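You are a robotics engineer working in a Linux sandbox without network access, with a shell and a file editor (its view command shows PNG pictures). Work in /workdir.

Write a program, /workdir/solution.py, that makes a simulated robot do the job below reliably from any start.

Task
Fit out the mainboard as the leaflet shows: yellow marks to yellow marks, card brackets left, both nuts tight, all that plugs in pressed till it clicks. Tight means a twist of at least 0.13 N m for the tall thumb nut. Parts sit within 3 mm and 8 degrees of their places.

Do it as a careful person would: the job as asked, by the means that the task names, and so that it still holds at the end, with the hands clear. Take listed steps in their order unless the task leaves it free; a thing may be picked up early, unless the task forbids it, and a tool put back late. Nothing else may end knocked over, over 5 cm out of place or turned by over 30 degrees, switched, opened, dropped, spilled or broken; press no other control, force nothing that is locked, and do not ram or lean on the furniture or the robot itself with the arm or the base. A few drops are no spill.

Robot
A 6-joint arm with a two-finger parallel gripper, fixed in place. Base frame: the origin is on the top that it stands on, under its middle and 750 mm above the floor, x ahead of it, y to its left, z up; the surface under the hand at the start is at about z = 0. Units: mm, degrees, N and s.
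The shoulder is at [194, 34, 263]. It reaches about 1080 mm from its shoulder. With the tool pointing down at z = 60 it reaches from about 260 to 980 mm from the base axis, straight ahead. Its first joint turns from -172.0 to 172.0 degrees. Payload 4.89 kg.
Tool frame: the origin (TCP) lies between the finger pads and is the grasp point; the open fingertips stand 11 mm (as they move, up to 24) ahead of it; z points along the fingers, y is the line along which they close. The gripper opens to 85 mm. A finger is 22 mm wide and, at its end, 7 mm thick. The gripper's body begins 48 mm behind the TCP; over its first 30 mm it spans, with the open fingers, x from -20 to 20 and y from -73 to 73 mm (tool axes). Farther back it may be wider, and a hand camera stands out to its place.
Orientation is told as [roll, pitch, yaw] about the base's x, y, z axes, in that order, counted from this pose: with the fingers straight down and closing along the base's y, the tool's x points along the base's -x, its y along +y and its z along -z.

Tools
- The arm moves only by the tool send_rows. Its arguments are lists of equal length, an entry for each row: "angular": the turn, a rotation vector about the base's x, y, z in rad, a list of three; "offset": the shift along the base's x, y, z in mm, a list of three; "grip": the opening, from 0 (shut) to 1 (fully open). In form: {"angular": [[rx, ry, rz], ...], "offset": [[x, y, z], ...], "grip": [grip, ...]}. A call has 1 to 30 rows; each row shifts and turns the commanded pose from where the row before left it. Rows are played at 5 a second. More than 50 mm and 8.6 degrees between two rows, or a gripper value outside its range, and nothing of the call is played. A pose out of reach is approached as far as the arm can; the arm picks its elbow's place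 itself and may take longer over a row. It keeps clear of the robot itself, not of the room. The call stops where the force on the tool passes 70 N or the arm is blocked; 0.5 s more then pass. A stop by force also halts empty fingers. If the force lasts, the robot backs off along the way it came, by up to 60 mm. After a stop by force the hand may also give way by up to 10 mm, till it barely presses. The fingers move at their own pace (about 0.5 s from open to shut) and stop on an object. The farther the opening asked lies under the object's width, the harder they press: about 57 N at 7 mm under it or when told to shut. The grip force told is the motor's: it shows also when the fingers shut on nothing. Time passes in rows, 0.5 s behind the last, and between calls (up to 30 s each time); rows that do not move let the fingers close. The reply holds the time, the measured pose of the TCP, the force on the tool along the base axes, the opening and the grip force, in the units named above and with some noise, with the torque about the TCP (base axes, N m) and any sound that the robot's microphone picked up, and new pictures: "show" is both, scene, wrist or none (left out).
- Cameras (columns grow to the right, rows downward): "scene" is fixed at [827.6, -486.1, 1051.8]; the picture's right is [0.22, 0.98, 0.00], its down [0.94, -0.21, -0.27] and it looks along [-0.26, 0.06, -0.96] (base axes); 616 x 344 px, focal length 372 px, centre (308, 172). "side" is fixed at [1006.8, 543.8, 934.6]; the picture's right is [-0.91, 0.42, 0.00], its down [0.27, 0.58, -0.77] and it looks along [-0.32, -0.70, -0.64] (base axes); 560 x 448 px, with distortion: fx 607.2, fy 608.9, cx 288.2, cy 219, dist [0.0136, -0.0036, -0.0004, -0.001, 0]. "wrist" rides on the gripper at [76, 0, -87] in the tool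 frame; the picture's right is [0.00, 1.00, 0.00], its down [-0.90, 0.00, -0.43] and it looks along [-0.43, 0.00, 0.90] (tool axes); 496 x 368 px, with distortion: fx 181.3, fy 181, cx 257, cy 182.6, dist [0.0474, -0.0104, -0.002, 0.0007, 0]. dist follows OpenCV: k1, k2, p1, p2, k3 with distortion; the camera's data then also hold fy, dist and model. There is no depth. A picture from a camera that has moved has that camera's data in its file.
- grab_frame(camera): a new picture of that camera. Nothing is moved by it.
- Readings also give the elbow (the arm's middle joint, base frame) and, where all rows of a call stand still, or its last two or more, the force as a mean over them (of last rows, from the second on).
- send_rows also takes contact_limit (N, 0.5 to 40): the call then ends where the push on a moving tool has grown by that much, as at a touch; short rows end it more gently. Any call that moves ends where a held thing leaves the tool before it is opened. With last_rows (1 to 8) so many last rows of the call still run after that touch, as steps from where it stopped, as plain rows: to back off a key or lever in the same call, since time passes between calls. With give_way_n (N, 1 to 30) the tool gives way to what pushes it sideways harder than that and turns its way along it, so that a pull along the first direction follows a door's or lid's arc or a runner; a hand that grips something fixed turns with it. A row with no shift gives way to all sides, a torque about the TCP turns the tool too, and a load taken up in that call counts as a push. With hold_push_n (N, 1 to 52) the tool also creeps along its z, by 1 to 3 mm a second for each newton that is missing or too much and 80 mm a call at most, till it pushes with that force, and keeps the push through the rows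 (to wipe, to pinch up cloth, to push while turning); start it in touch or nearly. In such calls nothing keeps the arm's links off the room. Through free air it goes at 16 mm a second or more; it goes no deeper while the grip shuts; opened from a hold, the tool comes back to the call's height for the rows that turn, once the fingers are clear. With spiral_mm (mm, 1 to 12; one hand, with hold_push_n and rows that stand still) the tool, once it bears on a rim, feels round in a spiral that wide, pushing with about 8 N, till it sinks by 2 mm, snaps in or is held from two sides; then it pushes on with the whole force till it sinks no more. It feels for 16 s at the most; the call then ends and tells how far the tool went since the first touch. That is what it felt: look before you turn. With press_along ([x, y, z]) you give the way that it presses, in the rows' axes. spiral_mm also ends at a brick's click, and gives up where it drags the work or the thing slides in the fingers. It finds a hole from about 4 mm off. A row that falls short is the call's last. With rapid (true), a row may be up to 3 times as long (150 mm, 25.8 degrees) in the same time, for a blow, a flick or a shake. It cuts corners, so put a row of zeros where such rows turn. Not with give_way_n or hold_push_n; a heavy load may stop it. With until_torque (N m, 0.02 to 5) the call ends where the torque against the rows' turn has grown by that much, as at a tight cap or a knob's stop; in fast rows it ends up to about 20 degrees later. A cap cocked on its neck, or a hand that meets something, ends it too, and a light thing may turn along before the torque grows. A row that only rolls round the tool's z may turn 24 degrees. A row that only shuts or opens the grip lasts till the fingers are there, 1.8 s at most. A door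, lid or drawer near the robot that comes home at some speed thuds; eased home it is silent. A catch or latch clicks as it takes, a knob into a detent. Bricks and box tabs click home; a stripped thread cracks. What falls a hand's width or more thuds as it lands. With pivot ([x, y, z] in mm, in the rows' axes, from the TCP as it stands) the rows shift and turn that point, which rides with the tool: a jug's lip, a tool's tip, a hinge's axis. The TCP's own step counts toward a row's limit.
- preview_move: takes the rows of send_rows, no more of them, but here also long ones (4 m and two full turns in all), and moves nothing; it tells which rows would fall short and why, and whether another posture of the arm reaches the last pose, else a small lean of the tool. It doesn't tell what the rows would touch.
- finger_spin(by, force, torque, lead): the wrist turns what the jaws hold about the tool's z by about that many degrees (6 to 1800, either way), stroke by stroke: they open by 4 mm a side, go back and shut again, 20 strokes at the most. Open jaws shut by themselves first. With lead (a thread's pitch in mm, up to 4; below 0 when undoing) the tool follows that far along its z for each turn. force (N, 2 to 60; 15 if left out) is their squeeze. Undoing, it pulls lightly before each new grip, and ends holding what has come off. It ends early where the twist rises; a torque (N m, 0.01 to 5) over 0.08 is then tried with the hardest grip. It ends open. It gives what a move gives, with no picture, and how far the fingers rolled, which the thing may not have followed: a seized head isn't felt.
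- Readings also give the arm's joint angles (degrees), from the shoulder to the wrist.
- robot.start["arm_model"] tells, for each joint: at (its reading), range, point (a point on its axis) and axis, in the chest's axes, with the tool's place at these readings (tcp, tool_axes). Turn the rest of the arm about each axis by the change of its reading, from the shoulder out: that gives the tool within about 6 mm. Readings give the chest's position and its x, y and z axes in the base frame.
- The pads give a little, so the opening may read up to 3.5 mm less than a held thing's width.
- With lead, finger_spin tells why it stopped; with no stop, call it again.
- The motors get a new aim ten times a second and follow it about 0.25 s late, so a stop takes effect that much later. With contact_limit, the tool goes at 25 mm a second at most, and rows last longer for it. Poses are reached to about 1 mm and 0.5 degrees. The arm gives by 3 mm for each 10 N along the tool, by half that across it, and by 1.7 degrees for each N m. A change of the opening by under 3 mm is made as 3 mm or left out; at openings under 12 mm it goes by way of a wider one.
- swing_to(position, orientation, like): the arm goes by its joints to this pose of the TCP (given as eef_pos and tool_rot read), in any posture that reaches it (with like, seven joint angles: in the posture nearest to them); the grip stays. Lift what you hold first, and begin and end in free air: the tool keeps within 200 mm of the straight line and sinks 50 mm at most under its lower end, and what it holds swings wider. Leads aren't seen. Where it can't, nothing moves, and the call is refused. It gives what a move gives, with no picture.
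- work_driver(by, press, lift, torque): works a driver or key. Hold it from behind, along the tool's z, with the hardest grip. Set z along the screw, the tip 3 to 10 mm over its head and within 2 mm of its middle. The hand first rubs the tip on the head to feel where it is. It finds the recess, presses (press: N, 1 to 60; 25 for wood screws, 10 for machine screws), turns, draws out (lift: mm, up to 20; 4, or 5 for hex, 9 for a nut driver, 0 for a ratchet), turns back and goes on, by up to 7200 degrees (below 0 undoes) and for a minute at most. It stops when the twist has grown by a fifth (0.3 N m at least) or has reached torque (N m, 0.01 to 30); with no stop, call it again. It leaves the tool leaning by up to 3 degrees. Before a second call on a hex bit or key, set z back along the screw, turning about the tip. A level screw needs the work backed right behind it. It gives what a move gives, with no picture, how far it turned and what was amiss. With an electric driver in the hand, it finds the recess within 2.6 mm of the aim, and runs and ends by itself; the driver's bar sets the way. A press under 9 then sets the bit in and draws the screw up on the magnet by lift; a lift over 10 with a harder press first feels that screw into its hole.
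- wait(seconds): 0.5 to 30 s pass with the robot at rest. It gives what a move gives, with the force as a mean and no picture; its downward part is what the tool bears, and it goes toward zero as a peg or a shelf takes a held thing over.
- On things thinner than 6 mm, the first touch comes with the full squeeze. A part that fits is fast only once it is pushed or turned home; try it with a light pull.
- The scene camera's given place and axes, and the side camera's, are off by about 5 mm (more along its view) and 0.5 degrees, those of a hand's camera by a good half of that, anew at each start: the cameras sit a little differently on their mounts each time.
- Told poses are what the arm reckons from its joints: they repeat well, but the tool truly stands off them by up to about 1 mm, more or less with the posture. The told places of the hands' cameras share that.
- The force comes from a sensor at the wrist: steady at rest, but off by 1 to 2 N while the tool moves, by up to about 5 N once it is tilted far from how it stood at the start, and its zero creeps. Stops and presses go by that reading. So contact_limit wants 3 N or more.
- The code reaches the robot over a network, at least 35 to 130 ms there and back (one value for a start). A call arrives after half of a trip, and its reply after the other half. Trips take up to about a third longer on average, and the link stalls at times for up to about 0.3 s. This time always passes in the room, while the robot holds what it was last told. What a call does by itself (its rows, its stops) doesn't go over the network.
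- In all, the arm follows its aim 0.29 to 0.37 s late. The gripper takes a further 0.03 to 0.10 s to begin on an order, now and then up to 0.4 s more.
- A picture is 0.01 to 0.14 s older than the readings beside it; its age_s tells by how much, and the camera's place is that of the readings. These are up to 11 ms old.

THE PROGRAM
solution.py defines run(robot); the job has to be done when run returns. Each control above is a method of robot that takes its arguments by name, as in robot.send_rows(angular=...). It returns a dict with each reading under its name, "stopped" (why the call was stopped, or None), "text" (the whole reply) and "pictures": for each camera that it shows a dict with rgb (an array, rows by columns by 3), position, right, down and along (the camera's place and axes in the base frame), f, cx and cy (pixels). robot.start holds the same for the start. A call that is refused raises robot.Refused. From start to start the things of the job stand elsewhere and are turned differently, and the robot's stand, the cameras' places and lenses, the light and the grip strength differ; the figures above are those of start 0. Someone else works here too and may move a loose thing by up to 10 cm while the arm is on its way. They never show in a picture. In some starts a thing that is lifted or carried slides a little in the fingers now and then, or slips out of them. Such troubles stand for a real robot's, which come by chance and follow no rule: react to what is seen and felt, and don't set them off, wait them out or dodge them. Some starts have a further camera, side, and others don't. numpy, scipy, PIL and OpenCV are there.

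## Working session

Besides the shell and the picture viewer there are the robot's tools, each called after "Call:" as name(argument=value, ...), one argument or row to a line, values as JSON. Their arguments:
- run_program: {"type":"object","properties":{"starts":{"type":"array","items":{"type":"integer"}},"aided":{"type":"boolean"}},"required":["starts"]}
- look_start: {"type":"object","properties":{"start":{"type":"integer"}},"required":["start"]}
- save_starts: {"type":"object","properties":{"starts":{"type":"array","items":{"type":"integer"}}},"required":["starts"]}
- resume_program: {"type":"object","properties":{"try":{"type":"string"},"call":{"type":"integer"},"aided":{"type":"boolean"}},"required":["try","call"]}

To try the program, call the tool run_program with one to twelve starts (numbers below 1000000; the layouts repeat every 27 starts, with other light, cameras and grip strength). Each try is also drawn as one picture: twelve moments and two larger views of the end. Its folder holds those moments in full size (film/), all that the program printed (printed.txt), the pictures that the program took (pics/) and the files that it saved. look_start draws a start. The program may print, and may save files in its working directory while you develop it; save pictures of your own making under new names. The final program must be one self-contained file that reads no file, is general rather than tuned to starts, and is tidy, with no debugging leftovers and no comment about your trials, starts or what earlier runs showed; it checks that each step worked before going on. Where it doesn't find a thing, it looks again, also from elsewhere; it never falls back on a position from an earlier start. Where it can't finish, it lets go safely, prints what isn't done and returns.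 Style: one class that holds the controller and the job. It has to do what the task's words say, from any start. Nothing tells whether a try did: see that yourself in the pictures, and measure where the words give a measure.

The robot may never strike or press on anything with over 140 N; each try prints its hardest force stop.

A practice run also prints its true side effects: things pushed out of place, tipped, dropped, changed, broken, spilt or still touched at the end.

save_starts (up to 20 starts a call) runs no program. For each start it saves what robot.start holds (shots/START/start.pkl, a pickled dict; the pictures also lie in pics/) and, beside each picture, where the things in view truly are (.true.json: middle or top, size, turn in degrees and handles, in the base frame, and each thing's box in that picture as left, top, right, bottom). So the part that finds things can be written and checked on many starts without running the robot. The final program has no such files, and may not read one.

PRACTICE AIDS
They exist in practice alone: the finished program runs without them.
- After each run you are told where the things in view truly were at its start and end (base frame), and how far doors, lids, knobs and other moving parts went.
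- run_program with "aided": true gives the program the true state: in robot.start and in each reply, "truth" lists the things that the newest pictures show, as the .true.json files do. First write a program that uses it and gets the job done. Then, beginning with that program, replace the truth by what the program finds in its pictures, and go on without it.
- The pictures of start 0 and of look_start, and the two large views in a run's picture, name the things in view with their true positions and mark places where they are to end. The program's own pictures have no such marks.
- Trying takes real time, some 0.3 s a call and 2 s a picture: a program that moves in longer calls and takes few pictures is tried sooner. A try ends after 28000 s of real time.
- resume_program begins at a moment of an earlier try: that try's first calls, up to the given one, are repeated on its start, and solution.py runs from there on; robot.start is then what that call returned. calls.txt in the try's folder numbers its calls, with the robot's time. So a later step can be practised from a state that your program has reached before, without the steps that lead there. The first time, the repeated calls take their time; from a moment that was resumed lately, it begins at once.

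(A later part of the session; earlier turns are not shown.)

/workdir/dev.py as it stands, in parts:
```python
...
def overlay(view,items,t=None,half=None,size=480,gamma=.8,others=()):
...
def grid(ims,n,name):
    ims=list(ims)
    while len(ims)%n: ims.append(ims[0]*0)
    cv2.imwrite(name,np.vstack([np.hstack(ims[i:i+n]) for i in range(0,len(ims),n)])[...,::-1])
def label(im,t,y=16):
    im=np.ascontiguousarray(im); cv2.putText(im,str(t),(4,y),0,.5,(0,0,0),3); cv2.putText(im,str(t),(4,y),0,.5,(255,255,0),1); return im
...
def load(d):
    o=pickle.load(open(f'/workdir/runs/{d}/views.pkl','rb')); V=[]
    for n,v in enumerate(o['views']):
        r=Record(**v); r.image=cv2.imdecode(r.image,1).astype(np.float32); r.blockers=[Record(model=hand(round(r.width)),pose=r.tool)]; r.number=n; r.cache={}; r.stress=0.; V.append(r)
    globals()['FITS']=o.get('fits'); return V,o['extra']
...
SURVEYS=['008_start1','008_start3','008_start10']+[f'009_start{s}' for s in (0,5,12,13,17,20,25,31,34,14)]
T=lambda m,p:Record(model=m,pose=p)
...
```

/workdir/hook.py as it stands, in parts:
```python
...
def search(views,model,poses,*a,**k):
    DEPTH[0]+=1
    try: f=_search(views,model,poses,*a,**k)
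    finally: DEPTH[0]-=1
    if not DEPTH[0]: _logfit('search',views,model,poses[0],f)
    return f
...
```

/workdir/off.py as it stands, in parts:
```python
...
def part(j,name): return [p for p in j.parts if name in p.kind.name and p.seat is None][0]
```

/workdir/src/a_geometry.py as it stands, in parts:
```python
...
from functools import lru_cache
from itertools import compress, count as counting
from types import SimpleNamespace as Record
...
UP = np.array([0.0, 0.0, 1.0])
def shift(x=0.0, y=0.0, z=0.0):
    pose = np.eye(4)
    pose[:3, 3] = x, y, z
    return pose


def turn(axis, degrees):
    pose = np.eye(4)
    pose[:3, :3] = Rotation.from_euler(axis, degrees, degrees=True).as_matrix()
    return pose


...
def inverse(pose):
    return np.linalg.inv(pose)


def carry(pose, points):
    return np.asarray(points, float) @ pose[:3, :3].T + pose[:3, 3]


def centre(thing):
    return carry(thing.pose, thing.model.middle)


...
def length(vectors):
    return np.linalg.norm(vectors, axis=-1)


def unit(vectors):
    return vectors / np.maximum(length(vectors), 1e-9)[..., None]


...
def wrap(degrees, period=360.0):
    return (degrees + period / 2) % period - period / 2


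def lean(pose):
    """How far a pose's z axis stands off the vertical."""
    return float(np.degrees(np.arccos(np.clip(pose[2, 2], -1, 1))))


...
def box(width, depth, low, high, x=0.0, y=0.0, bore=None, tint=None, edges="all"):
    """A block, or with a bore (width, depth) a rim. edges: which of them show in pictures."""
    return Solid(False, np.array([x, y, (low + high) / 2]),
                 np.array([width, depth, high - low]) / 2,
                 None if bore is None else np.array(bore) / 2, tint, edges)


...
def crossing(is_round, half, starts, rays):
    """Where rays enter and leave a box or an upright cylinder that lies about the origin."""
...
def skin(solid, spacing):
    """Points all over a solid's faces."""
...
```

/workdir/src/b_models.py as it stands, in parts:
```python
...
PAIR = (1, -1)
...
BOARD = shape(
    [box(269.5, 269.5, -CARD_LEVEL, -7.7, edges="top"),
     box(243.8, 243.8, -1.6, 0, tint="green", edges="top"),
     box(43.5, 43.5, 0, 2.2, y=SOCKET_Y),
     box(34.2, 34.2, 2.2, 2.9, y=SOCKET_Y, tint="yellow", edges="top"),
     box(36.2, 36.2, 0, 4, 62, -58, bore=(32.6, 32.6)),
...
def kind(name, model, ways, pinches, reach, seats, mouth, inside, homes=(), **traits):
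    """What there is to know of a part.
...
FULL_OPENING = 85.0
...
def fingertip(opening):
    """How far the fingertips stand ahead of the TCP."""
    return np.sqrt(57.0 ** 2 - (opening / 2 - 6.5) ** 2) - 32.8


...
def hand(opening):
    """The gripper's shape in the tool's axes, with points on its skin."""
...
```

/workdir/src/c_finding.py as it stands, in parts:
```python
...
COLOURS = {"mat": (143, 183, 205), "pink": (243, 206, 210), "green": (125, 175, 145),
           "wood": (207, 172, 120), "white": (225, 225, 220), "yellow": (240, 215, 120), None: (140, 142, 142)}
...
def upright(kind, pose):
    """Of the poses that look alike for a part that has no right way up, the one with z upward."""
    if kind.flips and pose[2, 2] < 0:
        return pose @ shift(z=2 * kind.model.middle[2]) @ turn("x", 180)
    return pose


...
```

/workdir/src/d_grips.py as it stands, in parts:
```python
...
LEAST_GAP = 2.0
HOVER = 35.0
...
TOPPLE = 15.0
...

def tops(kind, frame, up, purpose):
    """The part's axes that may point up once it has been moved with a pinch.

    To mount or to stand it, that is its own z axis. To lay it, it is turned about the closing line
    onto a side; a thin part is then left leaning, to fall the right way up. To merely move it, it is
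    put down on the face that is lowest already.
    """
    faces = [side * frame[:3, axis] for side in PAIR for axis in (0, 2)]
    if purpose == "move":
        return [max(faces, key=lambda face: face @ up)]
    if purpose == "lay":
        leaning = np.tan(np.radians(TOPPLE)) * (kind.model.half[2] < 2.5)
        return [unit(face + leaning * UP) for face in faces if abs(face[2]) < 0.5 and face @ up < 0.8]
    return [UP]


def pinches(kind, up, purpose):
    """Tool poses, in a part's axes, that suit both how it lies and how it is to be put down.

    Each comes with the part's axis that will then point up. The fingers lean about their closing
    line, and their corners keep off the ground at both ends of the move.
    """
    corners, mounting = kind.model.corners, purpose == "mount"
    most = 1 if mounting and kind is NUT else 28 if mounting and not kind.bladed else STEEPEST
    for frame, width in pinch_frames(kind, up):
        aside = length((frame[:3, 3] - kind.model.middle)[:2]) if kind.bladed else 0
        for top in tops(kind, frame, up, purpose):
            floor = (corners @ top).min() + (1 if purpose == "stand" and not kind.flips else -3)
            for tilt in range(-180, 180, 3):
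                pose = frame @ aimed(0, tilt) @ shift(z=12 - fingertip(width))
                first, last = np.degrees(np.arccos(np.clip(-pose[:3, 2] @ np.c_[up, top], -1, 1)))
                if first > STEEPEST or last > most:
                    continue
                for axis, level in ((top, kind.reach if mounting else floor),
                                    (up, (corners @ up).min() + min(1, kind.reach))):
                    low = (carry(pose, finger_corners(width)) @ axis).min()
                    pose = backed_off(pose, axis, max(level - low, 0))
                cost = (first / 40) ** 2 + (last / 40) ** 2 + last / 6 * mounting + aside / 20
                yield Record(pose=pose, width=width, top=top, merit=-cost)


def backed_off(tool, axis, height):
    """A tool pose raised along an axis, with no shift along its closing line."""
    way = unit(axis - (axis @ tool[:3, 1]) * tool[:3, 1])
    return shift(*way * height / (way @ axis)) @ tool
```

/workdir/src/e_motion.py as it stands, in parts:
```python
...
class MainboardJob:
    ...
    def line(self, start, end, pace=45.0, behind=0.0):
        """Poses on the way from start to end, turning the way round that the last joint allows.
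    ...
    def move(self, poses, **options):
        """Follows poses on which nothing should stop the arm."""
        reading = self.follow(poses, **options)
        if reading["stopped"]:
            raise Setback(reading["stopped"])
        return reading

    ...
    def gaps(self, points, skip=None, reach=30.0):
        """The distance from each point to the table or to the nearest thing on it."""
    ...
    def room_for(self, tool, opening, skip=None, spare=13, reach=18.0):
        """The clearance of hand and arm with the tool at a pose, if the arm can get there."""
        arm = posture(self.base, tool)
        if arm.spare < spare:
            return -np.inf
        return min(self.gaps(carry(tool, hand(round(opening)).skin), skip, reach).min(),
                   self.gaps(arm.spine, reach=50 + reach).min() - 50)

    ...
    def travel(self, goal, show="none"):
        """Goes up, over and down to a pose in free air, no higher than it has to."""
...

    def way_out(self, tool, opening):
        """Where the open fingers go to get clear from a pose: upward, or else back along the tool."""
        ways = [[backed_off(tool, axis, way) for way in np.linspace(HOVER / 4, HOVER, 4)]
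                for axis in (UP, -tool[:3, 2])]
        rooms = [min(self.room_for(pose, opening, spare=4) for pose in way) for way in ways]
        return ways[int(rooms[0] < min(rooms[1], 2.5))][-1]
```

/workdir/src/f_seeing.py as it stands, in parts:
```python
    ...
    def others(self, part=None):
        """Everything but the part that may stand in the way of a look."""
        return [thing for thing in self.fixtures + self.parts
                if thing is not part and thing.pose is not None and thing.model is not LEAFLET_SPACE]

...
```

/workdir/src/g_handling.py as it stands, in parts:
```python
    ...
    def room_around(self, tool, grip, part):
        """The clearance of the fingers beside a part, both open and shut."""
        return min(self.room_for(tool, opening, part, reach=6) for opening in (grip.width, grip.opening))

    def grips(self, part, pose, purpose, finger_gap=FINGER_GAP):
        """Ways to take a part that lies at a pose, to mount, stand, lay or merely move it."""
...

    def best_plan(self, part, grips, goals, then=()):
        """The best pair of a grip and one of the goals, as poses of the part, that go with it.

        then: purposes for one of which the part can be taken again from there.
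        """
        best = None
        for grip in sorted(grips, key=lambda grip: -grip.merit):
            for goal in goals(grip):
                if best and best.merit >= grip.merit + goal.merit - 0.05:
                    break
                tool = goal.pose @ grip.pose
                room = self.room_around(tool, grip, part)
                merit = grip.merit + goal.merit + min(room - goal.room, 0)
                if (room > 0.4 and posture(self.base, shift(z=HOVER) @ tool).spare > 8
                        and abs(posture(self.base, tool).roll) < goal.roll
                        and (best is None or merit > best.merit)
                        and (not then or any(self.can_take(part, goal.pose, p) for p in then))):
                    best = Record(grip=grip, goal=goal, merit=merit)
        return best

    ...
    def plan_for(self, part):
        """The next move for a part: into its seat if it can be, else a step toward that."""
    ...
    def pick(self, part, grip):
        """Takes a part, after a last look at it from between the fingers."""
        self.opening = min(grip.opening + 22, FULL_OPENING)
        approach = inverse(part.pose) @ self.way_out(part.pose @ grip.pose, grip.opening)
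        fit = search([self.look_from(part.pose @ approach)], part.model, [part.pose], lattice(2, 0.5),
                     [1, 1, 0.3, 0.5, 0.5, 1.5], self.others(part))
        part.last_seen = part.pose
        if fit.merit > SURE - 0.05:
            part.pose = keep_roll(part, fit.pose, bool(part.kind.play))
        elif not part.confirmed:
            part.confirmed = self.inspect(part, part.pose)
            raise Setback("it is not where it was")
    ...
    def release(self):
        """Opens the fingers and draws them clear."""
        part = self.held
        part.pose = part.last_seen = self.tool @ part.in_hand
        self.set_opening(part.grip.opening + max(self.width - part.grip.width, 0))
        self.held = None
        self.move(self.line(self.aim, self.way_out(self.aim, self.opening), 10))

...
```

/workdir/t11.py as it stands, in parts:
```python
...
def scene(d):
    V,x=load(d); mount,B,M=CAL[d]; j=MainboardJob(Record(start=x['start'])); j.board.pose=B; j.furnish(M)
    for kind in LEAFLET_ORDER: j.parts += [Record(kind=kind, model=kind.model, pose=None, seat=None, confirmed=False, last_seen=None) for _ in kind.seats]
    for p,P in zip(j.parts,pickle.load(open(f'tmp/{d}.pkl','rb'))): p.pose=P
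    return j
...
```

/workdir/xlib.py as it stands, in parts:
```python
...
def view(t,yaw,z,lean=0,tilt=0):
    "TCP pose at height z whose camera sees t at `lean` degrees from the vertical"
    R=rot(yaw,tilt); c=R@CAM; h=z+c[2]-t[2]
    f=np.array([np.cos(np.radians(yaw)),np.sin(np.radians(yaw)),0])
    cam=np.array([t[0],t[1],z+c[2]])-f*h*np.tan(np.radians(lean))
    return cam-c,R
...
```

View /workdir/v/a.png

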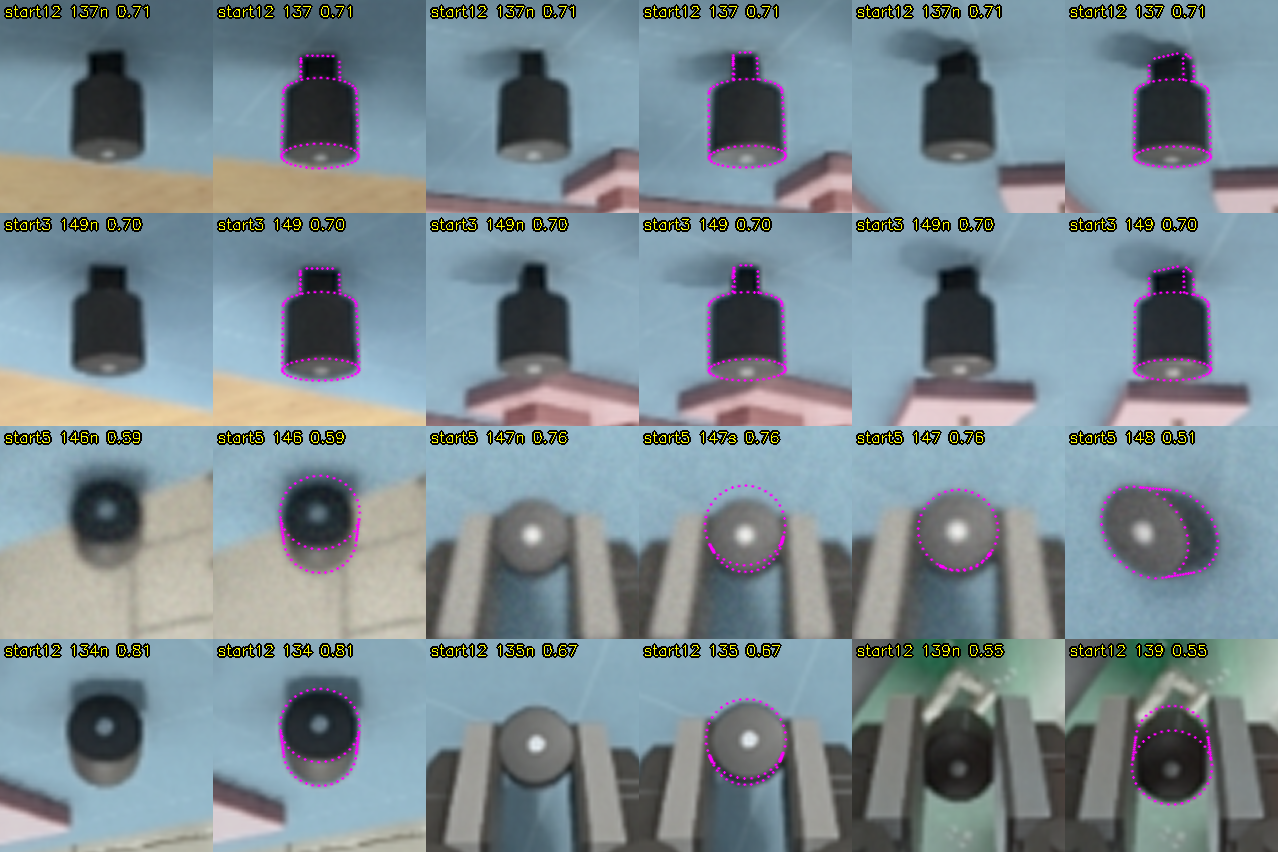

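```bash
cd /workdir; python -c "import mujoco" 2>&1 | tail -1; python lg.py '014_start101' 'cell|sound' 0; python lg.py '014_start101' 'cell|sound' 1 | grep -B1 '< inspect'; python lg.py '014_start12' 'beeper' 1 | grep -B1 '< inspect' | tail -2;  python lg.py '014_start5' 'beeper' 1 | sed -n '/338 > find/,$p' | cut -c1-110 | head -50
```

```text
##### 014_start101
231 ===== coin cell
231 > pick coin cell at [-208. -115.1 19.9] lean 0 tilt 0 area 24 room 4.0
236 {} -> stopped in row 10: the held thing left the tool [0.4 0.1 16.9] [0.1 0. -0.2] F [0.1,-0.7,-0.1] w 10.8
236 SETBACK stopped in row 10: the held thing left the tool
238 > find_again coin cell
242 > inspect coin cell at [33.3 -101.4 19.9] lean 6
245 < inspect False
260 > inspect coin cell at [31.8 -100.8 19.6] lean 6
263 plus side up True
263 < inspect True lean 12
263 SETBACK there is no way to take it
264 SETBACK there is no way to take it
265 SETBACK there is no way to take it
266 SETBACK there is no way to take it
267 SETBACK there is no way to take it
268 SETBACK the coin cell could not be fitted: there is no way to take it
372 ===== sound card
372 > pick sound card at [-313.8 43.9 46.1] lean 3 tilt 3 area 506 room 53.7
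377 {} -> stopped in row 12: the held thing left the tool [-40.4 -79.7 105.4] [-0.5 0.9 0.2] F [-0.3,-0.4,-0.4] w 0 ,HEARD: 'thud'
377 SETBACK stopped in row 12: the held thing left the tool
379 > find_again sound card
383 > inspect sound card at [-185.7 -55.4 17.4] lean 89
386 < inspect True lean 90 TE [0.1 1.3 -0.4] tilt 90 yaw 97.0 (est 96)
386 SETBACK there is no way to take it
387 SETBACK there is no way to take it
388 SETBACK there is no way to take it
389 SETBACK there is no way to take it
390 SETBACK there is no way to take it
391 SETBACK the sound card could not be fitted: there is no way to take it
245 #153 coin cell v [92,93,94] s0.42 n336 m0.42 e0.18 c0.51 [1.6,-6.6,2.3,-14.7,23.1,68.6] lean 115.8
245 < inspect False
--
263 plus side up True
263 < inspect True lean 12
--
386 #213 sound card v [145,146,147] s0.63 n1307 m0.68 e0.42 c0.64 [0,0,-0.1,-0.1,0.3,0] lean 89.7
386 < inspect True lean 90 TE [0.1 1.3 -0.4] tilt 90 yaw 97.0 (est 96)
424 #170 beeper v [126,127,128] s0.70 n395 m0.62 e0.30 c0.48 [-0.6,0,0.6,18.4,-164.4,-1.0] lean 91.1
424 < inspect True lean 91 TE [-0.4 0.4 -0.4] tilt 91 yaw 6.0 (est 6)
338 > find_again beeper
342 #160 beeper v [113,116,114] s0.34 n154 m0.19 e08 c03 [5.2,-0.3,0,-3.0,-10.3,179.6] lean 6.9
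342 #161 beeper v [116,113,115] s0.42 n276 m0.30 e0.11 c0.15 [0.5,2.9,1.5,7.7,1.5,179.8] lean 5.0
342 #162 beeper v [114,115] s0.32 n243 m0.15 e08 c00 [7.9,2.1,3.8,12.3,17.4,-64.7] lean 110.2
342 #163 beeper v [113,114,116] s0.41 n335 m0.32 e0.16 c0.15 [-3.2,7.3,12.8,81.5,68.8,74.2] lean 79.5
342 #164 beeper v [115,114] s0.36 n178 m0.27 e09 c0.20 [8.6,0,-8.3,81.3,-53.2,-58.2] lean 94.8
342 #165 beeper v [114,115] s0.38 n131 m0.22 e07 c06 [6.5,5.1,8.5,-37.2,-6.6,-172.2] lean 65.5
342 #166 beeper v [114,113,115] s0.34 n360 m0.25 e0.11 c0.11 [-5.4,4.8,35.8,14.6,-109.4,-135.0] lean 93.9
342 #167 beeper v [113,114,116] s0.31 n172 m0.21 e07 c08 [4.0,-0.6,37.6,-22.0,119.2,114.5] lean 110
342 #168 beeper v [114,115] s0.31 n333 m0.18 e0.12 c03 [-2.1,-0.2,10.5,83.7,-61.2,-83.7] lean 109.3
342 #169 beeper v [113,116,114] s0.35 n397 m0.27 e06 c0.27 [8.9,3.3,20.6,0.9,10.3,19.3] lean 99.9
342 #170 beeper v [114,115] s0.47 n221 m0.20 e0.13 c04 [6.0,-2.2,1.4,21.3,-14.3,87.1] lean 67.3
342 #171 beeper v [114,115] s0.35 n225 m0.18 e08 c03 [7.8,-3.7,6.0,0.7,7.7,-178.3] lean 90.5
342 #172 beeper v [114,115] s0.32 n254 m0.19 e05 c04 [4.1,7.7,1.3,-24.6,9.1,132.3] lean 110.7
342 #173 beeper v [113,116,114] s0.44 n109 m0.40 e0.16 c0.41 [7.9,-2.0,-3.9,-78.8,60.7,89.7] lean 173.6
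342 #174 beeper v [114] s0.53 n52 m0.38 e0.10 c0.24 [-0.1,-0.3,0.3,3.9,3.7,-40.4] lean 94.8
342 #175 beeper v [113,114,115] s0.37 n256 m0.27 e0.10 c0.16 [-4.6,1.7,4.0,93.4,22.6,-18.6] lean 115.8
342 #176 beeper v [114,115] s0.36 n232 m0.16 e09 c01 [0.6,6.6,2.0,-169.2,-8.0,60] lean 160.9
342 #177 beeper v [113,114,116] s0.37 n310 m0.27 e08 c0.19 [-6.7,7.0,-0.4,-12.3,19.1,66.6] lean 41.5
342 #178 beeper v [115,114] s0.35 n167 m0.28 e0.13 c0.18 [9.5,2.7,-9.4,28.1,3.2,108.1] lean 15.9
342 #179 beeper v [114,115] s0.31 n74 m0.18 e02 c04 [-2.2,7.7,5.4,4.8,28.1,-40.2] lean 47.8
357 #180 graphics card v [131,130,126] s0.61 n1094 m0.63 e0.37 c0.57 [0.5,-0.5,0.3,-0.3,-0.1,0] lean 1.3
357 #181 sound card v [131,130,126] s0.62 n1171 m0.59 e0.33 c0.45 [0.3,-0.3,0.1,0.3,0.3,0] lean 2.6
357 #182 network card v [130,131,126] s0.63 n1237 m0.64 e0.34 c0.64 [0.3,-0.3,0,-0.2,-0.1,0] lean 2.1
357 #183 beeper v [121,124,120] s0.44 n170 m0.15 e0.11 c00 [-0.3,1.5,0,10.1,4.3,-179.6] lean 7.0
357 #184 beeper v [124,127,121] s0.41 n221 m0.31 e06 c0.32 [0,5.6,-0.5,-0.7,-3.9,0] lean 4.0
357 #185 beeper v [126,125] s0.46 n114 m0.38 e0.15 c0.28 [2.9,-3.8,15.6,87.0,-10,-13.3] lean 91.8
357 #186 beeper v [126,125] s0.46 n113 m0.35 e0.12 c0.23 [-6.8,-1.3,7.9,13.3,-22.7,72.9] lean 65.6
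357 #187 beeper v [125,126,120] s0.37 n220 m0.31 e0.10 c0.29 [-1.6,-3.9,36.5,49.9,-78.4,-52.5] lean 66.0
357 #188 beeper v [126,125] s0.47 n40 m0.40 e0.15 c0.36 [-6.2,-0.4,-0.1,75.6,64.6,74.5] lean 81.9
357 #189 beeper v [124,125,121] s0.52 n92 m0.49 e0.27 c0.38 [0.5,-0.7,-2.2,63.8,71.7,62.1] lean 98.2
357 #190 beeper v [127,124,128] s0.51 n93 m0.44 e0.24 c0.24 [-2.5,4.1,0.2,89.0,-12.7,14.1] lean 72.8
357 #191 beeper v [130,131,127] s0.48 n53 m0.43 e0.16 c0.44 [6.5,-4.4,9.2,121.1,-21.6,106.8] lean 7.2
357 #192 beeper v [125,126,120] s0.44 n106 m0.40 e0.16 c0.39 [2.9,-2.0,9.9,71.7,-70.8,67.3] lean 3.0
357 #193 beeper v [125,126,120] s0.36 n202 m0.29 e06 c0.36 [7.9,-0.3,54.3,9.6,-95.5,23.2] lean 10.9
357 #194 beeper v [124,125,127] s0.38 n192 m0.28 e08 c0.20 [-3.6,1.9,0.4,8.7,-8.2,-156.7] lean 94.9
357 #195 beeper v [124,125,127] s0.42 n262 m0.30 e0.16 c0.13 [7.0,-2.6,38.2,59.0,77.8,56.7] lean 105.6
357 #196 beeper v [127,126,124] s0.34 n398 m0.25 e0.11 c0.11 [0.7,-5.9,37.5,-13.7,-9.3,-89.5] lean 75.3
357 #197 beeper v [124,121,125] s0.48 n94 m0.44 e0.22 c0.39 [0.1,-5.1,-2.2,67.6,68.8,63.7] lean 94.3
357 #198 beeper v [127,126,124] s0.43 n189 m0.32 e0.11 c0.20 [6.0,-6.6,0.8,1.9,-21.2,-9.8] lean 69.0
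357 > inspect beeper at [-43. 71.8 24.1] lean 82
360 #199 beeper v [132,133,134] s0.39 n167 m0.30 e0.11 c0.21 [4.5,-0.1,2.3,3.9,38.9,2.6] lean 79.7
360 #200 beeper v [132,133,134] s0.47 n150 m0.36 e0.13 c0.23 [7.9,-1.9,4.9,86.4,57.0,87.7] lean 65.6
360 #201 beeper v [132,133,134] s0.34 n312 m0.28 e07 c0.31 [4.4,0,5.7,-44.0,105.3,27.0] lean 132.4
360 < inspect False
360 > inspect beeper at [-21.4 95.1 39.9] lean 92
363 #202 beeper v [135,136,137] s0.37 n335 m0.27 e0.10 c0.14 [0.5,-4.3,0.7,121.4,-28.6,-0.4] lean 90.8
363 #203 beeper v [135,136,137] s0.41 n250 m0.30 e0.11 c0.16 [8.9,-1.8,2.1,85.6,6.0,0.2] lean 93.9
363 #204 beeper v [135,136,137] s0.45 n190 m0.36 e0.11 c0.32 [5.9,7.4,2.9,4.5,-5.0,-47.6] lean 18.3
363 < inspect False
```

```bash
cd /workdir; cat > sv.py <<'E'
"sv.py out cols half run:view,view@x,y,z ... : crops of views around a point in the mat's frame"
from dev import *
ims=[]
for a in sys.argv[4:]:
    d,rest=a.split(':'); ks,pt=rest.split('@'); d=glob.glob(f'runs/{d}')[0][5:]; V,x=load(d)
    for k in ks.split(','):
        v=V[int(k)]; p=carry(v.mat,[float(q) for q in pt.split(',')])
        ims.append(label(overlay(v,[],p,float(sys.argv[3]),size=int(1280/int(sys.argv[2]))),f'{d[4:]} v{k}'))
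grid(ims,int(sys.argv[2]),f'v/{sys.argv[1]}.png')
E
python sv.py a 4 45 '014_start101:92,93,94,91@32,-102,20' '014_start5:113,114,115,116@84,-104,22' '014_start12:126,127,128,125@-40,95,22' && python sv.py b 4 130 '014_start101:145,146,147,144@-185,-55,17' && python - <<'E'
import cv2,numpy as np
cv2.imwrite('/workdir/v/a.png',np.vstack([cv2.imread('/workdir/v/a.png'),cv2.imread('/workdir/v/b.png')]))
E
```

```text
(no output)
```

View /workdir/v/a.png

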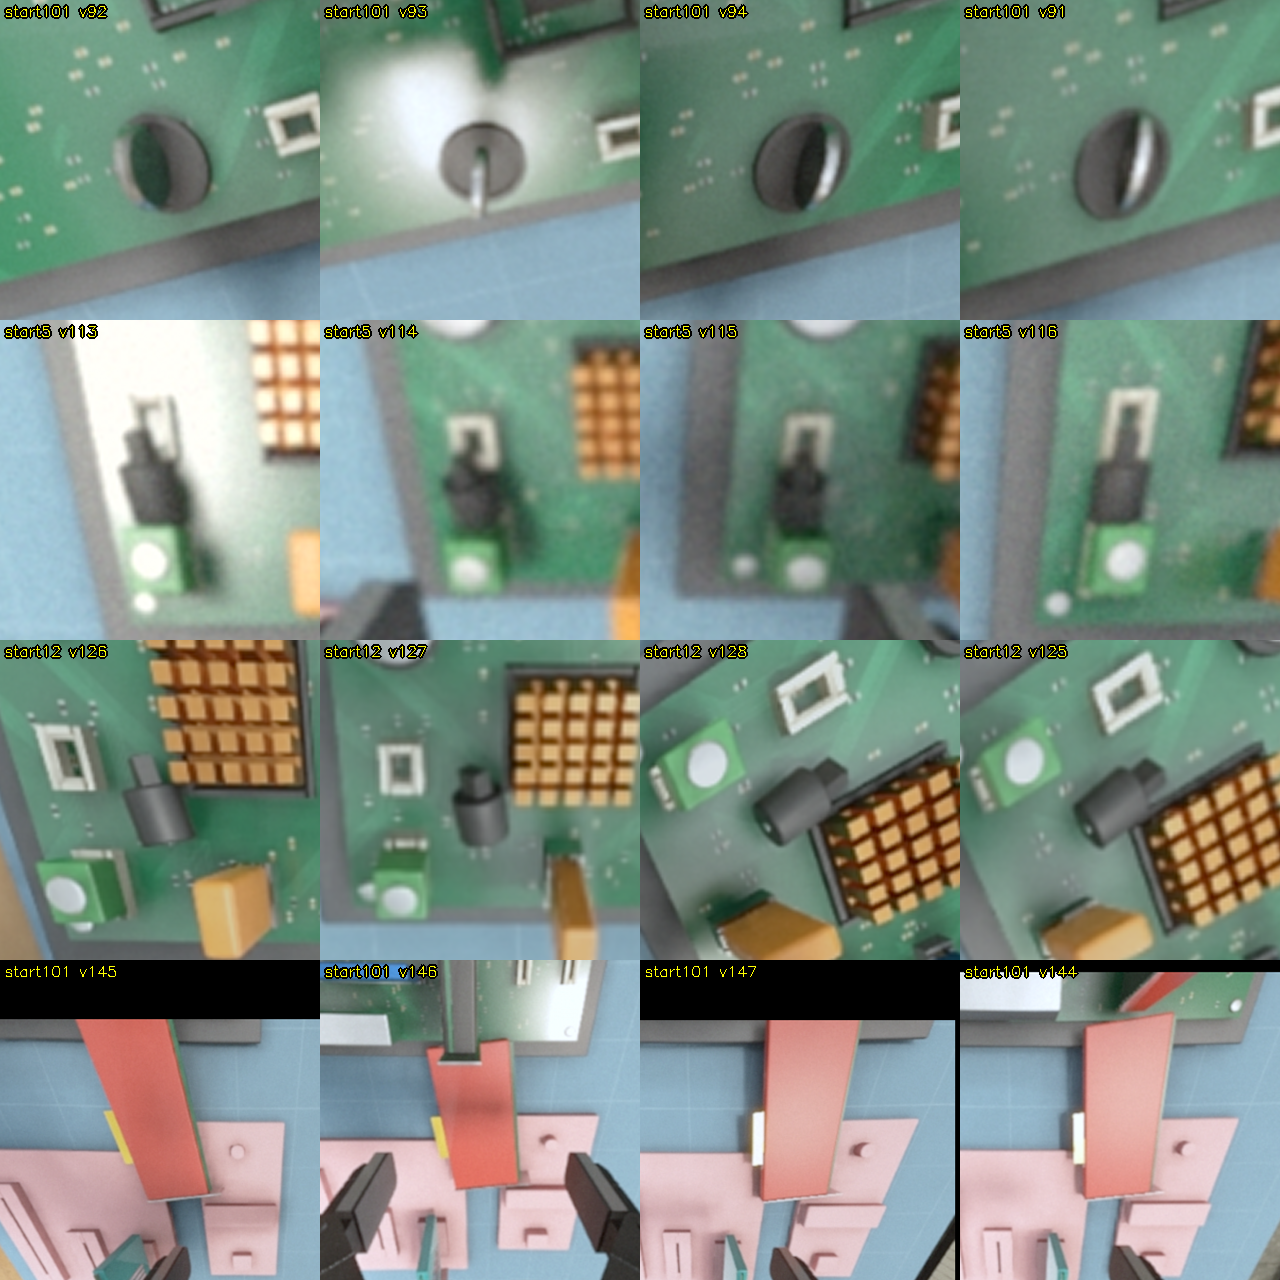

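```bash
cd /workdir; python - <<'E'
import importlib
for m in ('mujoco','pybullet','numba','trimesh','open3d'):
    try: x=importlib.import_module(m); print(m,getattr(x,'__version__','?'))
    except Exception as e: print(m,'no',type(e).__name__)
E
which gcc cc g++ clang 2>/dev/null
```

```text
mujoco 3.10.0
pybullet no ModuleNotFoundError
numba no ModuleNotFoundError
trimesh no ModuleNotFoundError
open3d no ModuleNotFoundError
```

```bash
cd /workdir; cat > phys.py <<'E'
"one loose part among fixed things, built from my own models"
import mujoco
from dev import *
def quat(P): q=Rotation.from_matrix(P[:3,:3]).as_quat(); return np.r_[q[3],q[:3]]
S=lambda a:' '.join(f'{x:.6f}' for x in a)
def geoms(solids,extra=''):
    o=''
    for s in solids:
        m,h=s.middle/1000,s.half/1000
        if h.min()<1e-4: continue
        if s.bore is None or (s.round and s.bore[0]<4): o+=f'<geom type="{"cylinder" if s.round else "box"}" pos="{S(m)}" size="{S(h[1:] if s.round else h)}" {extra}/>'
        elif s.round:
            b=s.bore[0]/1000
            for a in np.arange(12)*np.pi/6: o+=f'<geom type="box" pos="{S(m+(h[0]+b)/2*np.array([np.cos(a),np.sin(a),0]))}" euler="0 0 {np.degrees(a)}" size="{S(((h[0]-b)/2,h[0]*.26,h[2]))}" {extra}/>'
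        else:
            b=s.bore/1000
            for k in (0,1):
                for sd in (1,-1):
                    mm,hh=m.copy(),h.copy(); mm[k]+=sd*(h[k]+b[k])/2; hh[k]=(h[k]-b[k])/2; o+=f'<geom type="box" pos="{S(mm)}" size="{S(hh)}" {extra}/>'
    return o
class World:
    def __init__(s,j,p,fingers=None):
        x='<mujoco><option timestep="0.001" cone="elliptic" impratio="3"/><default><geom friction="0.6 0.003 0.0002" condim="6" solref="0.004 1" density="1500"/></default><worldbody><geom type="plane" size="3 3 1" pos="0 0 %f"/>'%((j.mat[2,3]-6)/1000)
        for t in j.fixtures+j.parts:
            if t is p or t.pose is None: continue
            so=t.model.solids
            if t.model is BOARD: so=so+[box(243,243,-8,-1.6)]
            x+=f'<body pos="{S(t.pose[:3,3]/1000)}" quat="{S(quat(t.pose))}">{geoms(so)}</body>'
        x+=f'<body name="p"><freejoint/>{geoms(p.model.solids)}</body>'
        if fingers is not None:
            x+='<body name="m" mocap="true"/><body name="h" gravcomp="1"><freejoint/>'+geoms(hand(round(fingers)).solids[:4],'friction="1.0 0.005 0.0002" density="20000"')+'</body></worldbody><equality><weld body1="m" body2="h" solref="-15000 -250" solimp="0.95 0.95 0.001"/></equality></mujoco>'
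        else: x+='</worldbody></mujoco>'
        s.m=mujoco.MjModel.from_xml_string(x); s.d=mujoco.MjData(s.m)
    def put(s,P,v=(0,0,0),w=(0,0,0)):
        s.d.qpos[:7]=np.r_[P[:3,3]/1000,quat(P)]; s.d.qvel[:6]=np.r_[np.array(v)/1000,P[:3,:3].T@np.array(w,float)]
    def pose(s):
        q=s.d.qpos; P=shift(*q[:3]*1000); P[:3,:3]=Rotation.from_quat(np.r_[q[4:7],q[3]]).as_matrix(); return P
    def settle(s,t=3):
        for k in range(int(t*5)):
            mujoco.mj_step(s.m,s.d,200)
            if k>1 and np.abs(s.d.qvel[:3]).max()<2e-4 and np.abs(s.d.qvel[3:6]).max()<.02: break
        return s.pose()
def drop(j,p,P,v=(0,0,0),w=(0,0,0)):
    W=World(j,p); W.put(P,v,w); return W.settle()
E
cat > mkdrops.py <<'E'
"mkdrops.py N SURVEY...: landings of parts let go somewhere on their carries -> tmp/drops_SURVEY.pkl"
import t11
from phys import *
N=int(sys.argv[1]); rng=np.random.default_rng(0)
for sv in sys.argv[2:]:
    j=t11.scene(SURVEYS[int(sv)]); out=[]; path=[]
    def follow(poses,**k):
        poses=list(poses)
        if j.held: path.extend(poses)
        if poses: j.aim=j.tool=poses[-1]
        return dict(stopped=None)
    j.follow=follow; j.aim=j.tool
    for n,p in enumerate(j.parts):
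        if p.pose is None: p.pose=j.board.pose@p.kind.seats[0]; p.seat=p.kind.seats[0]; continue
        while p.seat is None:
            plan=j.plan_for(p); g=plan.grip; j.aim=j.tool=p.pose@g.pose; j.opening=g.width; j.held=p; p.in_hand=inverse(g.pose); path.clear()
            j.move(j.line(j.aim,shift(z=HOVER)@j.aim,12)); m=plan.goal.seat is not None
            j.travel(shift(z=p.kind.mouth+13)@j.board.pose@plan.goal.seat@g.pose if m else shift(z=20)@plan.goal.pose@g.pose)
            j.held=None; W=World(j,p)
            for _ in range(N):
                k=rng.integers(1,len(path)); P=path[k]@p.in_hand; v=(P-path[k-1]@p.in_hand)[:3,3]*5*rng.uniform(.5,1)
                mujoco.mj_resetData(W.m,W.d); W.put(P,v+rng.normal(0,30,3),rng.normal(0,3,3))
                out.append(dict(n=n,poses=[q.pose for q in j.parts],seats=[q.seat for q in j.parts],pose=W.settle(),released=P,tool=path[k]))
            p.pose=plan.goal.pose
            if m: p.seat=plan.goal.seat; p.pose=j.board.pose@p.seat
            else: p.pose=drop(j,p,p.pose)
    pickle.dump(out,open(f'tmp/drops_{sv}.pkl','wb')); print(sv,len(out),flush=True)
E
export OMP_NUM_THREADS=1; time (timeout 550 python mkdrops.py 4 0 1 2 3 > tmp/a.txt 2>&1 & timeout 550 python mkdrops.py 4 4 5 7 9 > tmp/b.txt 2>&1; wait); tail -5 tmp/a.txt tmp/b.txt
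```

```text
real	3m29.009s
user	6m37.661s
sys	0m0.291s
tail: option used in invalid context -- 5
```

```bash
cd /workdir; cat tmp/a.txt tmp/b.txt; cat > dr.py <<'E'
"access to the stored landings"
import t11
from phys import *
from collections import Counter,defaultdict
JOBS={}
def cases(names=(),svs=(0,1,2,3,4,5,7,9)):
    for sv in svs:
        for k,c in enumerate(pickle.load(open(f'tmp/drops_{sv}.pkl','rb'))):
            if sv not in JOBS: JOBS[sv]=t11.scene(SURVEYS[sv])
            j=JOBS[sv]; p=j.parts[c['n']]
            if names and not any(n in p.kind.name for n in names): continue
            for q,P,s in zip(j.parts,c['poses'],c['seats']): q.pose,q.seat=P,s
            p.pose=upright(p.kind,c['pose']); j.aim=j.tool=c['tool']; j.held=None
            yield f'{sv}.{k}',j,p
def case(key):
    for k,j,p in cases(svs=[int(key.split('.')[0])]):
        if k==key: return j,p
def where(j,p):
    c=carry(inverse(j.mat),centre(p)); b=carry(inverse(j.board.pose),centre(p)); low=carry(inverse(j.mat)@p.pose,p.model.corners)[:,2].min()
    return 'board' if np.abs(b[:2]).max()<135 else 'table' if low<-2 else 'mat' if low<2 else 'holder'
def slant(p): return np.degrees(np.arccos(np.abs(p.pose[2,:3]).max())) if p.kind.ways and not p.kind.play else abs(wrap(lean(p.pose),90))
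E
cat > t23.py <<'E'
from dr import *
R=defaultdict(Counter)
for k,j,p in cases(svs=[int(a) for a in sys.argv[1:]]):
    ok=any(True for g in j.grips(p,p.pose,'move',LEAST_GAP))
    r=R[p.kind.name]; r['n']+=1; r[where(j,p)]+=1; r['slanted']+=slant(p)>8; r['up' if lean(p.pose)<30 else 'down' if lean(p.pose)>150 else 'side']+=1; r['NOGRIP']+=not ok; r['NOGRIP '+where(j,p)]+=not ok
pickle.dump(dict(R),open(f'tmp/r{sys.argv[1]}.pkl','wb'))
E
export OMP_NUM_THREADS=1; time (timeout 570 python t23.py 0 1 2 3 & timeout 570 python t23.py 4 5 7 9; wait); python - <<'E'
import pickle
a,b=[pickle.load(open(f'/workdir/tmp/r{k}.pkl','rb')) for k in (0,4)]
for k in a: print(k,dict(sorted((a[k]+b[k]).items())))
E
```

```text
0 100
1 100
2 88
3 104
4 104
5 92
7 100
9 112
processor {'NOGRIP': 1, 'NOGRIP holder': 1, 'board': 15, 'holder': 13, 'mat': 4, 'n': 32, 'side': 2, 'slanted': np.int64(10), 'up': 30}
spacer {'NOGRIP': 3, 'NOGRIP mat': 3, 'board': 39, 'holder': 3, 'mat': 21, 'n': 64, 'side': 31, 'slanted': 2, 'table': 1, 'up': 33}
socket frame {'board': 13, 'holder': 11, 'mat': 8, 'n': 32, 'slanted': np.int64(9), 'up': 32}
heat sink {'NOGRIP': 3, 'NOGRIP board': 2, 'NOGRIP mat': 1, 'board': 25, 'down': 1, 'mat': 7, 'n': 32, 'side': 9, 'slanted': np.int64(20), 'up': 22}
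thumb nut {'NOGRIP': 9, 'NOGRIP board': 4, 'NOGRIP holder': 1, 'NOGRIP mat': 1, 'NOGRIP table': 3, 'board': 22, 'down': 4, 'holder': 4, 'mat': 87, 'n': 132, 'side': 121, 'slanted': 94, 'table': 19, 'up': 7}
fan {'board': 10, 'down': 5, 'mat': 22, 'n': 32, 'side': 1, 'slanted': np.int64(7), 'up': 26}
memory stick {'NOGRIP': 43, 'NOGRIP board': 22, 'NOGRIP holder': 14, 'NOGRIP mat': 7, 'board': 50, 'holder': 42, 'mat': 36, 'n': 128, 'side': 120, 'slanted': np.int64(65), 'up': 8}
coin cell {'NOGRIP': 2, 'NOGRIP board': 2, 'board': 16, 'down': 6, 'holder': 10, 'mat': 6, 'n': 32, 'side': 6, 'slanted': 10, 'up': 20}
chipset cooler {'NOGRIP': 1, 'NOGRIP board': 1, 'board': 4, 'down': 6, 'holder': 2, 'mat': 40, 'n': 48, 'side': 5, 'slanted': np.int64(16), 'table': 2, 'up': 37}
boot stick {'NOGRIP': 8, 'NOGRIP board': 5, 'NOGRIP mat': 3, 'board': 10, 'holder': 2, 'mat': 20, 'n': 32, 'side': 30, 'slanted': np.int64(20), 'up': 2}
power switch {'NOGRIP': 1, 'NOGRIP board': 1, 'board': 8, 'down': 6, 'holder': 1, 'mat': 49, 'n': 72, 'side': 54, 'slanted': np.int64(8), 'table': 14, 'up': 12}
beeper {'NOGRIP': 2, 'NOGRIP board': 2, 'board': 10, 'down': 1, 'holder': 1, 'mat': 55, 'n': 68, 'side': 61, 'slanted': 7, 'table': 2, 'up': 6}
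graphics card {'NOGRIP': 7, 'NOGRIP board': 1, 'NOGRIP holder': 5, 'NOGRIP table': 1, 'board': 13, 'holder': 12, 'mat': 5, 'n': 32, 'side': 30, 'slanted': np.int64(19), 'table': 2, 'up': 2}
sound card {'NOGRIP': 8, 'NOGRIP board': 3, 'NOGRIP holder': 5, 'board': 10, 'holder': 14, 'mat': 7, 'n': 32, 'side': 30, 'slanted': np.int64(17), 'table': 1, 'up': 2}
network card {'NOGRIP': 7, 'NOGRIP board': 3, 'NOGRIP holder': 1, 'NOGRIP mat': 1, 'NOGRIP table': 2, 'board': 4, 'holder': 13, 'mat': 13, 'n': 32, 'side': 31, 'slanted': np.int64(20), 'table': 2, 'up': 1}/workdir/dr.py:21: RuntimeWarning: invalid value encountered in arccos
  def slant(p): return np.degrees(np.arccos(np.abs(p.pose[2,:3]).max())) if p.kind.ways and not p.kind.play else abs(wrap(lean(p.pose),90))

real	5m14.751s
user	9m37.750s
sys	0m0.206s
```

```bash
cd /workdir; cp -r src src_014
python - <<'E'
s=open('src/d_grips.py').read()
a=s.index("def tops("); b=s.index("def pinches(")
s=s[:a]+'''def tops(kind, frame, up, purpose):
    """The part's axes that may point up once it has been moved with a pinch.

    To mount or to stand it, that is its own z axis. To lay it, it is turned about the closing line
    onto a side; a thin part is then left leaning, to fall the right way up.
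    """
    if purpose != "lay":
        return [UP]
    faces = [side * frame[:3, axis] for side in PAIR for axis in (0, 2)]
    leaning = np.tan(np.radians(TOPPLE)) * (kind.model.half[2] < 2.5)
    return [unit(face + leaning * UP) for face in faces if abs(face[2]) < 0.5 and face @ up < 0.8]


'''+s[b:]
s=s.replace("yield Record(pose=pose, width=width, top=top, merit=-cost)","yield Record(pose=pose, width=width, top=top, merit=-cost, rough=False)")
s+='''

def closing_lines(kind, up):
    """Directions across a part, in its axes, that are level enough to close the fingers along."""
    step = 30 if kind.pinches[0][0] is None else 90
    axes = [UP] + [turn("z", yaw)[:3, 0] for yaw in range(0, 180, step)]
    lines = []
    for line in axes + [unit(axis - up * (axis @ up)) for axis in axes if abs(axis @ up) < 0.95]:
        if abs(line @ up) < 0.75 and all(abs(line @ other) < 0.995 for other in lines):
            lines.append(line)
    return lines


def clamps(kind, up):
    """Rough grips on a part that lies askew or hemmed in, across whatever comes between the pads.

    They serve only to take it to open ground, where it is put down on the face that is lowest.
    """
    model = kind.model
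    points = np.vstack([skin(solid, 0.7 + model.radius / 70) for solid in model.solids])
    faces = sorted([*np.eye(3), *-np.eye(3)], key=lambda face: -face @ up)[:2]
    for line, tilt in product(closing_lines(kind, up), range(-45, 46, 15)):
        down = unit(line * (line @ up) - up)
        frame = np.eye(4)
        frame[:3, :3] = np.c_[np.cross(line, down), line, down]
        frame = frame @ turn("y", tilt)
        top = next((face for face in faces if face @ frame[:3, 2] < -0.6), up)
        local = points @ frame[:3, :3]
        for x in np.arange(local[:, 0].min() - 6, local[:, 0].max() + 7, 3 + model.radius / 12):
            slab = local[np.abs(local[:, 0] - x) < 11]
            for tip in slab[:, 2].min() + np.geomspace(2, 26, 9):
                pad = slab[slab[:, 2] < tip]
                low, high = pad[:, 1].min(), pad[:, 1].max()
                one, other = pad[pad[:, 1] < low + 0.5, ::2], pad[pad[:, 1] > high - 0.5, ::2]
                bite = tip - max(one[:, 1].min(), other[:, 1].min())
                skew = length(np.maximum(np.maximum(one.min(0) - other.max(0),
                                                    other.min(0) - one.max(0)), 0)) / (high - low + 1)
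                if bite > 1.5 and skew < 0.45 and 1.3 < high - low < FULL_OPENING - 6:
                    pose = frame @ shift(x, (low + high) / 2, tip - fingertip(high - low))
                    aside = length(np.cross(pose[:3, 3] - model.middle, up))
                    merit = (1.5 * np.log(min(bite, 10)) + 0.5 * np.log(min(np.ptp(pad[:, 0]), 15) + 1)
                             - 6 * skew - aside / 25 - 4 * (1 + frame[:3, 2] @ up))
                    for flip in (0, 180):
                        yield Record(pose=pose @ turn("z", flip), width=high - low, top=top,
                                     merit=merit, rough=True)
'''
open('src/d_grips.py','w').write(s)
s=open('src/a_geometry.py').read()
s=s.replace("from itertools import compress, count as counting","from itertools import compress, count as counting, islice, product")
open('src/a_geometry.py','w').write(s)
s=open('src/g_handling.py').read()
s=s.replace('''    def best_plan(self''','''    def rough_grips(self, part, finger_gap):
        """Ways to lift a part out of where it lies, the best first."""
        found = sorted(clamps(part.kind, part.pose[2, :3]), key=lambda grip: -grip.merit)
        tips = [carry(part.pose @ grip.pose, [
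            (x, side * (grip.width / 2 + y), fingertip(grip.width)) for side in PAIR
            for x in (-11, 0, 11) for y in (0, finger_gap + 7)]) for grip in found]
        rooms = self.gaps(np.reshape(tips, (-1, 3)), part, 2).reshape(-1, 12).min(1)
        for grip in compress(found, rooms > 0.4):
            grip.opening = min(grip.width + 2 * finger_gap, FULL_OPENING)
            tool = part.pose @ grip.pose
            grip.room = self.room_around(tool, grip, part)
            if grip.room > 0.4 and self.way_out(tool, grip.opening).room > 0.4:
                grip.merit += min(grip.room, 3) / 2
                yield grip

    def best_plan(self''')
s=s.replace("self.way_out(part.pose @ grip.pose, grip.opening)","self.way_out(part.pose @ grip.pose, grip.opening).end").replace("self.way_out(self.aim, self.opening), 10","self.way_out(self.aim, self.opening).end, 10")
open('src/g_handling.py','w').write(s)
s=open('src/e_motion.py').read()
a=s.index("    def way_out(")
s=s[:a]+'''    def way_out(self, tool, opening):
        """How the open fingers get clear from a pose: upward, or else back along the tool."""
        ways = []
        for axis in (UP, -tool[:3, 2]):
            path = [backed_off(tool, axis, share * HOVER) for share in (0.1, 0.25, 0.5, 0.75, 1)]
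            ways.append(Record(end=path[-1], room=min(
                self.room_for(pose, opening, spare=4, reach=6) for pose in path)))
        return ways[int(ways[0].room < min(ways[1].room, 2.5))]
'''
open('src/e_motion.py','w').write(s)
E
cat > t24.py <<'E'
from dr import *
R=defaultdict(Counter); bad=[]
for k,j,p in cases(svs=[int(a) for a in sys.argv[1:]]):
    t=time.time(); g=next(j.rough_grips(p,LEAST_GAP),None); r=R[p.kind.name]; r['n']+=1; r['t']+=time.time()-t
    if g is None: r['NO '+where(j,p)]+=1; bad.append((k,p.kind.name))
    elif g.merit<1: r['poor']+=1
    snag=min(j.gaps(carry(shift(z=z)@p.pose,p.model.skin),p,2).min() for z in (3,6,10,15,22,30))
    r['snag']+=snag<-1
pickle.dump((dict(R),bad),open(f'tmp/r{sys.argv[1]}.pkl','wb'))
E
cat > sumr.py <<'E'
import pickle
(a,x),(b,y)=[pickle.load(open(f'/workdir/tmp/r{k}.pkl','rb')) for k in (0,4)]
for k in a: print(k,{n:round(float(v)) for n,v in sorted((a[k]+b[k]).items())})
print(' '.join(f'{k}:{n[:3]}' for k,n in sorted(x+y,key=lambda e:e[1])))
E
export OMP_NUM_THREADS=1; time (timeout 570 python t24.py 0 1 2 3 & timeout 570 python t24.py 4 5 7 9; wait); python sumr.py
```

```text
processor {'n': 32, 't': 14}
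spacer {'n': 64, 't': 38}
socket frame {'n': 32, 't': 11}
heat sink {'n': 32, 't': 12}
thumb nut {'NO table': 1, 'n': 132, 'snag': 1, 't': 86}
fan {'n': 32, 't': 10}
memory stick {'NO board': 6, 'NO holder': 3, 'NO mat': 1, 'n': 128, 'poor': 16, 'snag': 2, 't': 81}
coin cell {'NO board': 2, 'n': 32, 't': 46}
chipset cooler {'n': 48, 't': 13}
boot stick {'NO board': 1, 'n': 32, 'snag': 1, 't': 13}
power switch {'n': 72, 'poor': 1, 't': 19}
beeper {'NO board': 1, 'n': 68, 't': 29}
graphics card {'n': 32, 'poor': 4, 't': 12}
sound card {'NO board': 1, 'n': 32, 'poor': 1, 't': 20}
network card {'NO mat': 1, 'NO table': 1, 'n': 32, 't': 10}
2.75:bee 5.63:boo 0.56:coi 1.63:coi 1.51:mem 2.46:mem 3.41:mem 3.52:mem 4.51:mem 4.52:mem 5.41:mem 5.43:mem 7.50:mem 9.58:mem 1.97:net 4.101:net 1.95:sou 5.26:thu
real	3m31.213s
user	6m56.702s
sys	0m0.739s
```

```bash
cd /workdir; cat > rend.py <<'E'
"rend.py out cols KEY... : ray-cast sketches of stored landings (with the best rough grip if there is one)"
from dr import *
def render(things,target,half,az=-60,el=50,size=256,hi=None):
    f=-np.array([np.cos(np.radians(el))*np.cos(np.radians(az)),np.cos(np.radians(el))*np.sin(np.radians(az)),np.sin(np.radians(el))]); r=unit(np.cross(f,UP)); d=np.cross(f,r)
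    u=np.linspace(-half,half,size); O=(target-400*f+u[None,:,None]*r+u[:,None,None]*d).reshape(-1,3); depth=np.full(len(O),1e4); col=np.tile([170.,140,100],(len(O),1))
    for t in things:
        B=inverse(t.pose); o=carry(B,O); ray=B[:3,:3]@f
        for s in t.model.solids:
            c=carry(t.pose,s.middle)-target; R=length(s.half)
            idx=np.flatnonzero((np.abs(u[None,:]-c@r)<R)&(np.abs(u[:,None]-c@d)<R))
            if not len(idx): continue
            st=o[idx]-s.middle; rays=np.broadcast_to(ray,st.shape); e,l=crossing(s.round,s.half,st,rays)
            if s.bore is not None:
                a,b=crossing(s.round,np.r_[s.bore,1e4],st,rays); e=np.where((a<e)&(e<b),b,e)
            h=(e<l)&(e<depth[idx]); depth[idx[h]]=e[h]
            col[idx[h]]=(255,60,200) if t is hi and s.tint!='yellow' else (90,90,255) if getattr(t,'hand',0) else COLOURS.get(s.tint,(120,120,130))
    D=depth.reshape(size,size); gy,gx=np.gradient(np.minimum(D,1e3),2*half/size); n=unit(np.stack([gx,gy,np.ones_like(gx)],-1)); sh=np.clip(n@unit(np.array([.4,.5,.8])),0,1)*.7+.3
    return np.uint8(col.reshape(size,size,3)*sh[...,None])
def sketch(j,p,g=None,size=256,az=-60,el=50):
    th=[t for t in j.others()]
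    if g is not None: th.append(Record(model=Record(solids=hand(round(g.opening)).solids[:4]),pose=p.pose@g.pose,hand=1))
    return render(th,centre(p),p.model.radius*1.1+22,az,el,size,p)
if __name__=='__main__':
    ims=[]; n=int(sys.argv[2])
    for key in sys.argv[3:]:
        j,p=case(key); g=next(j.rough_grips(p,LEAST_GAP),None)
        ims.append(label(sketch(j,p,g,1280//n,20,55),f'{key} L{lean(p.pose):.0f} '+(f'm{g.merit:.1f} w{g.width:.0f}' if g else '')))
    grid(ims,n,f'v/{sys.argv[1]}.png')
E
OMP_NUM_THREADS=1 python rend.py a 5 2.75 5.63 0.56 1.63 1.51 2.46 3.41 3.52 4.51 4.52 5.41 5.43 7.50 9.58 1.97 4.101 1.95 5.26 && echo ok
```

```text
ok
```

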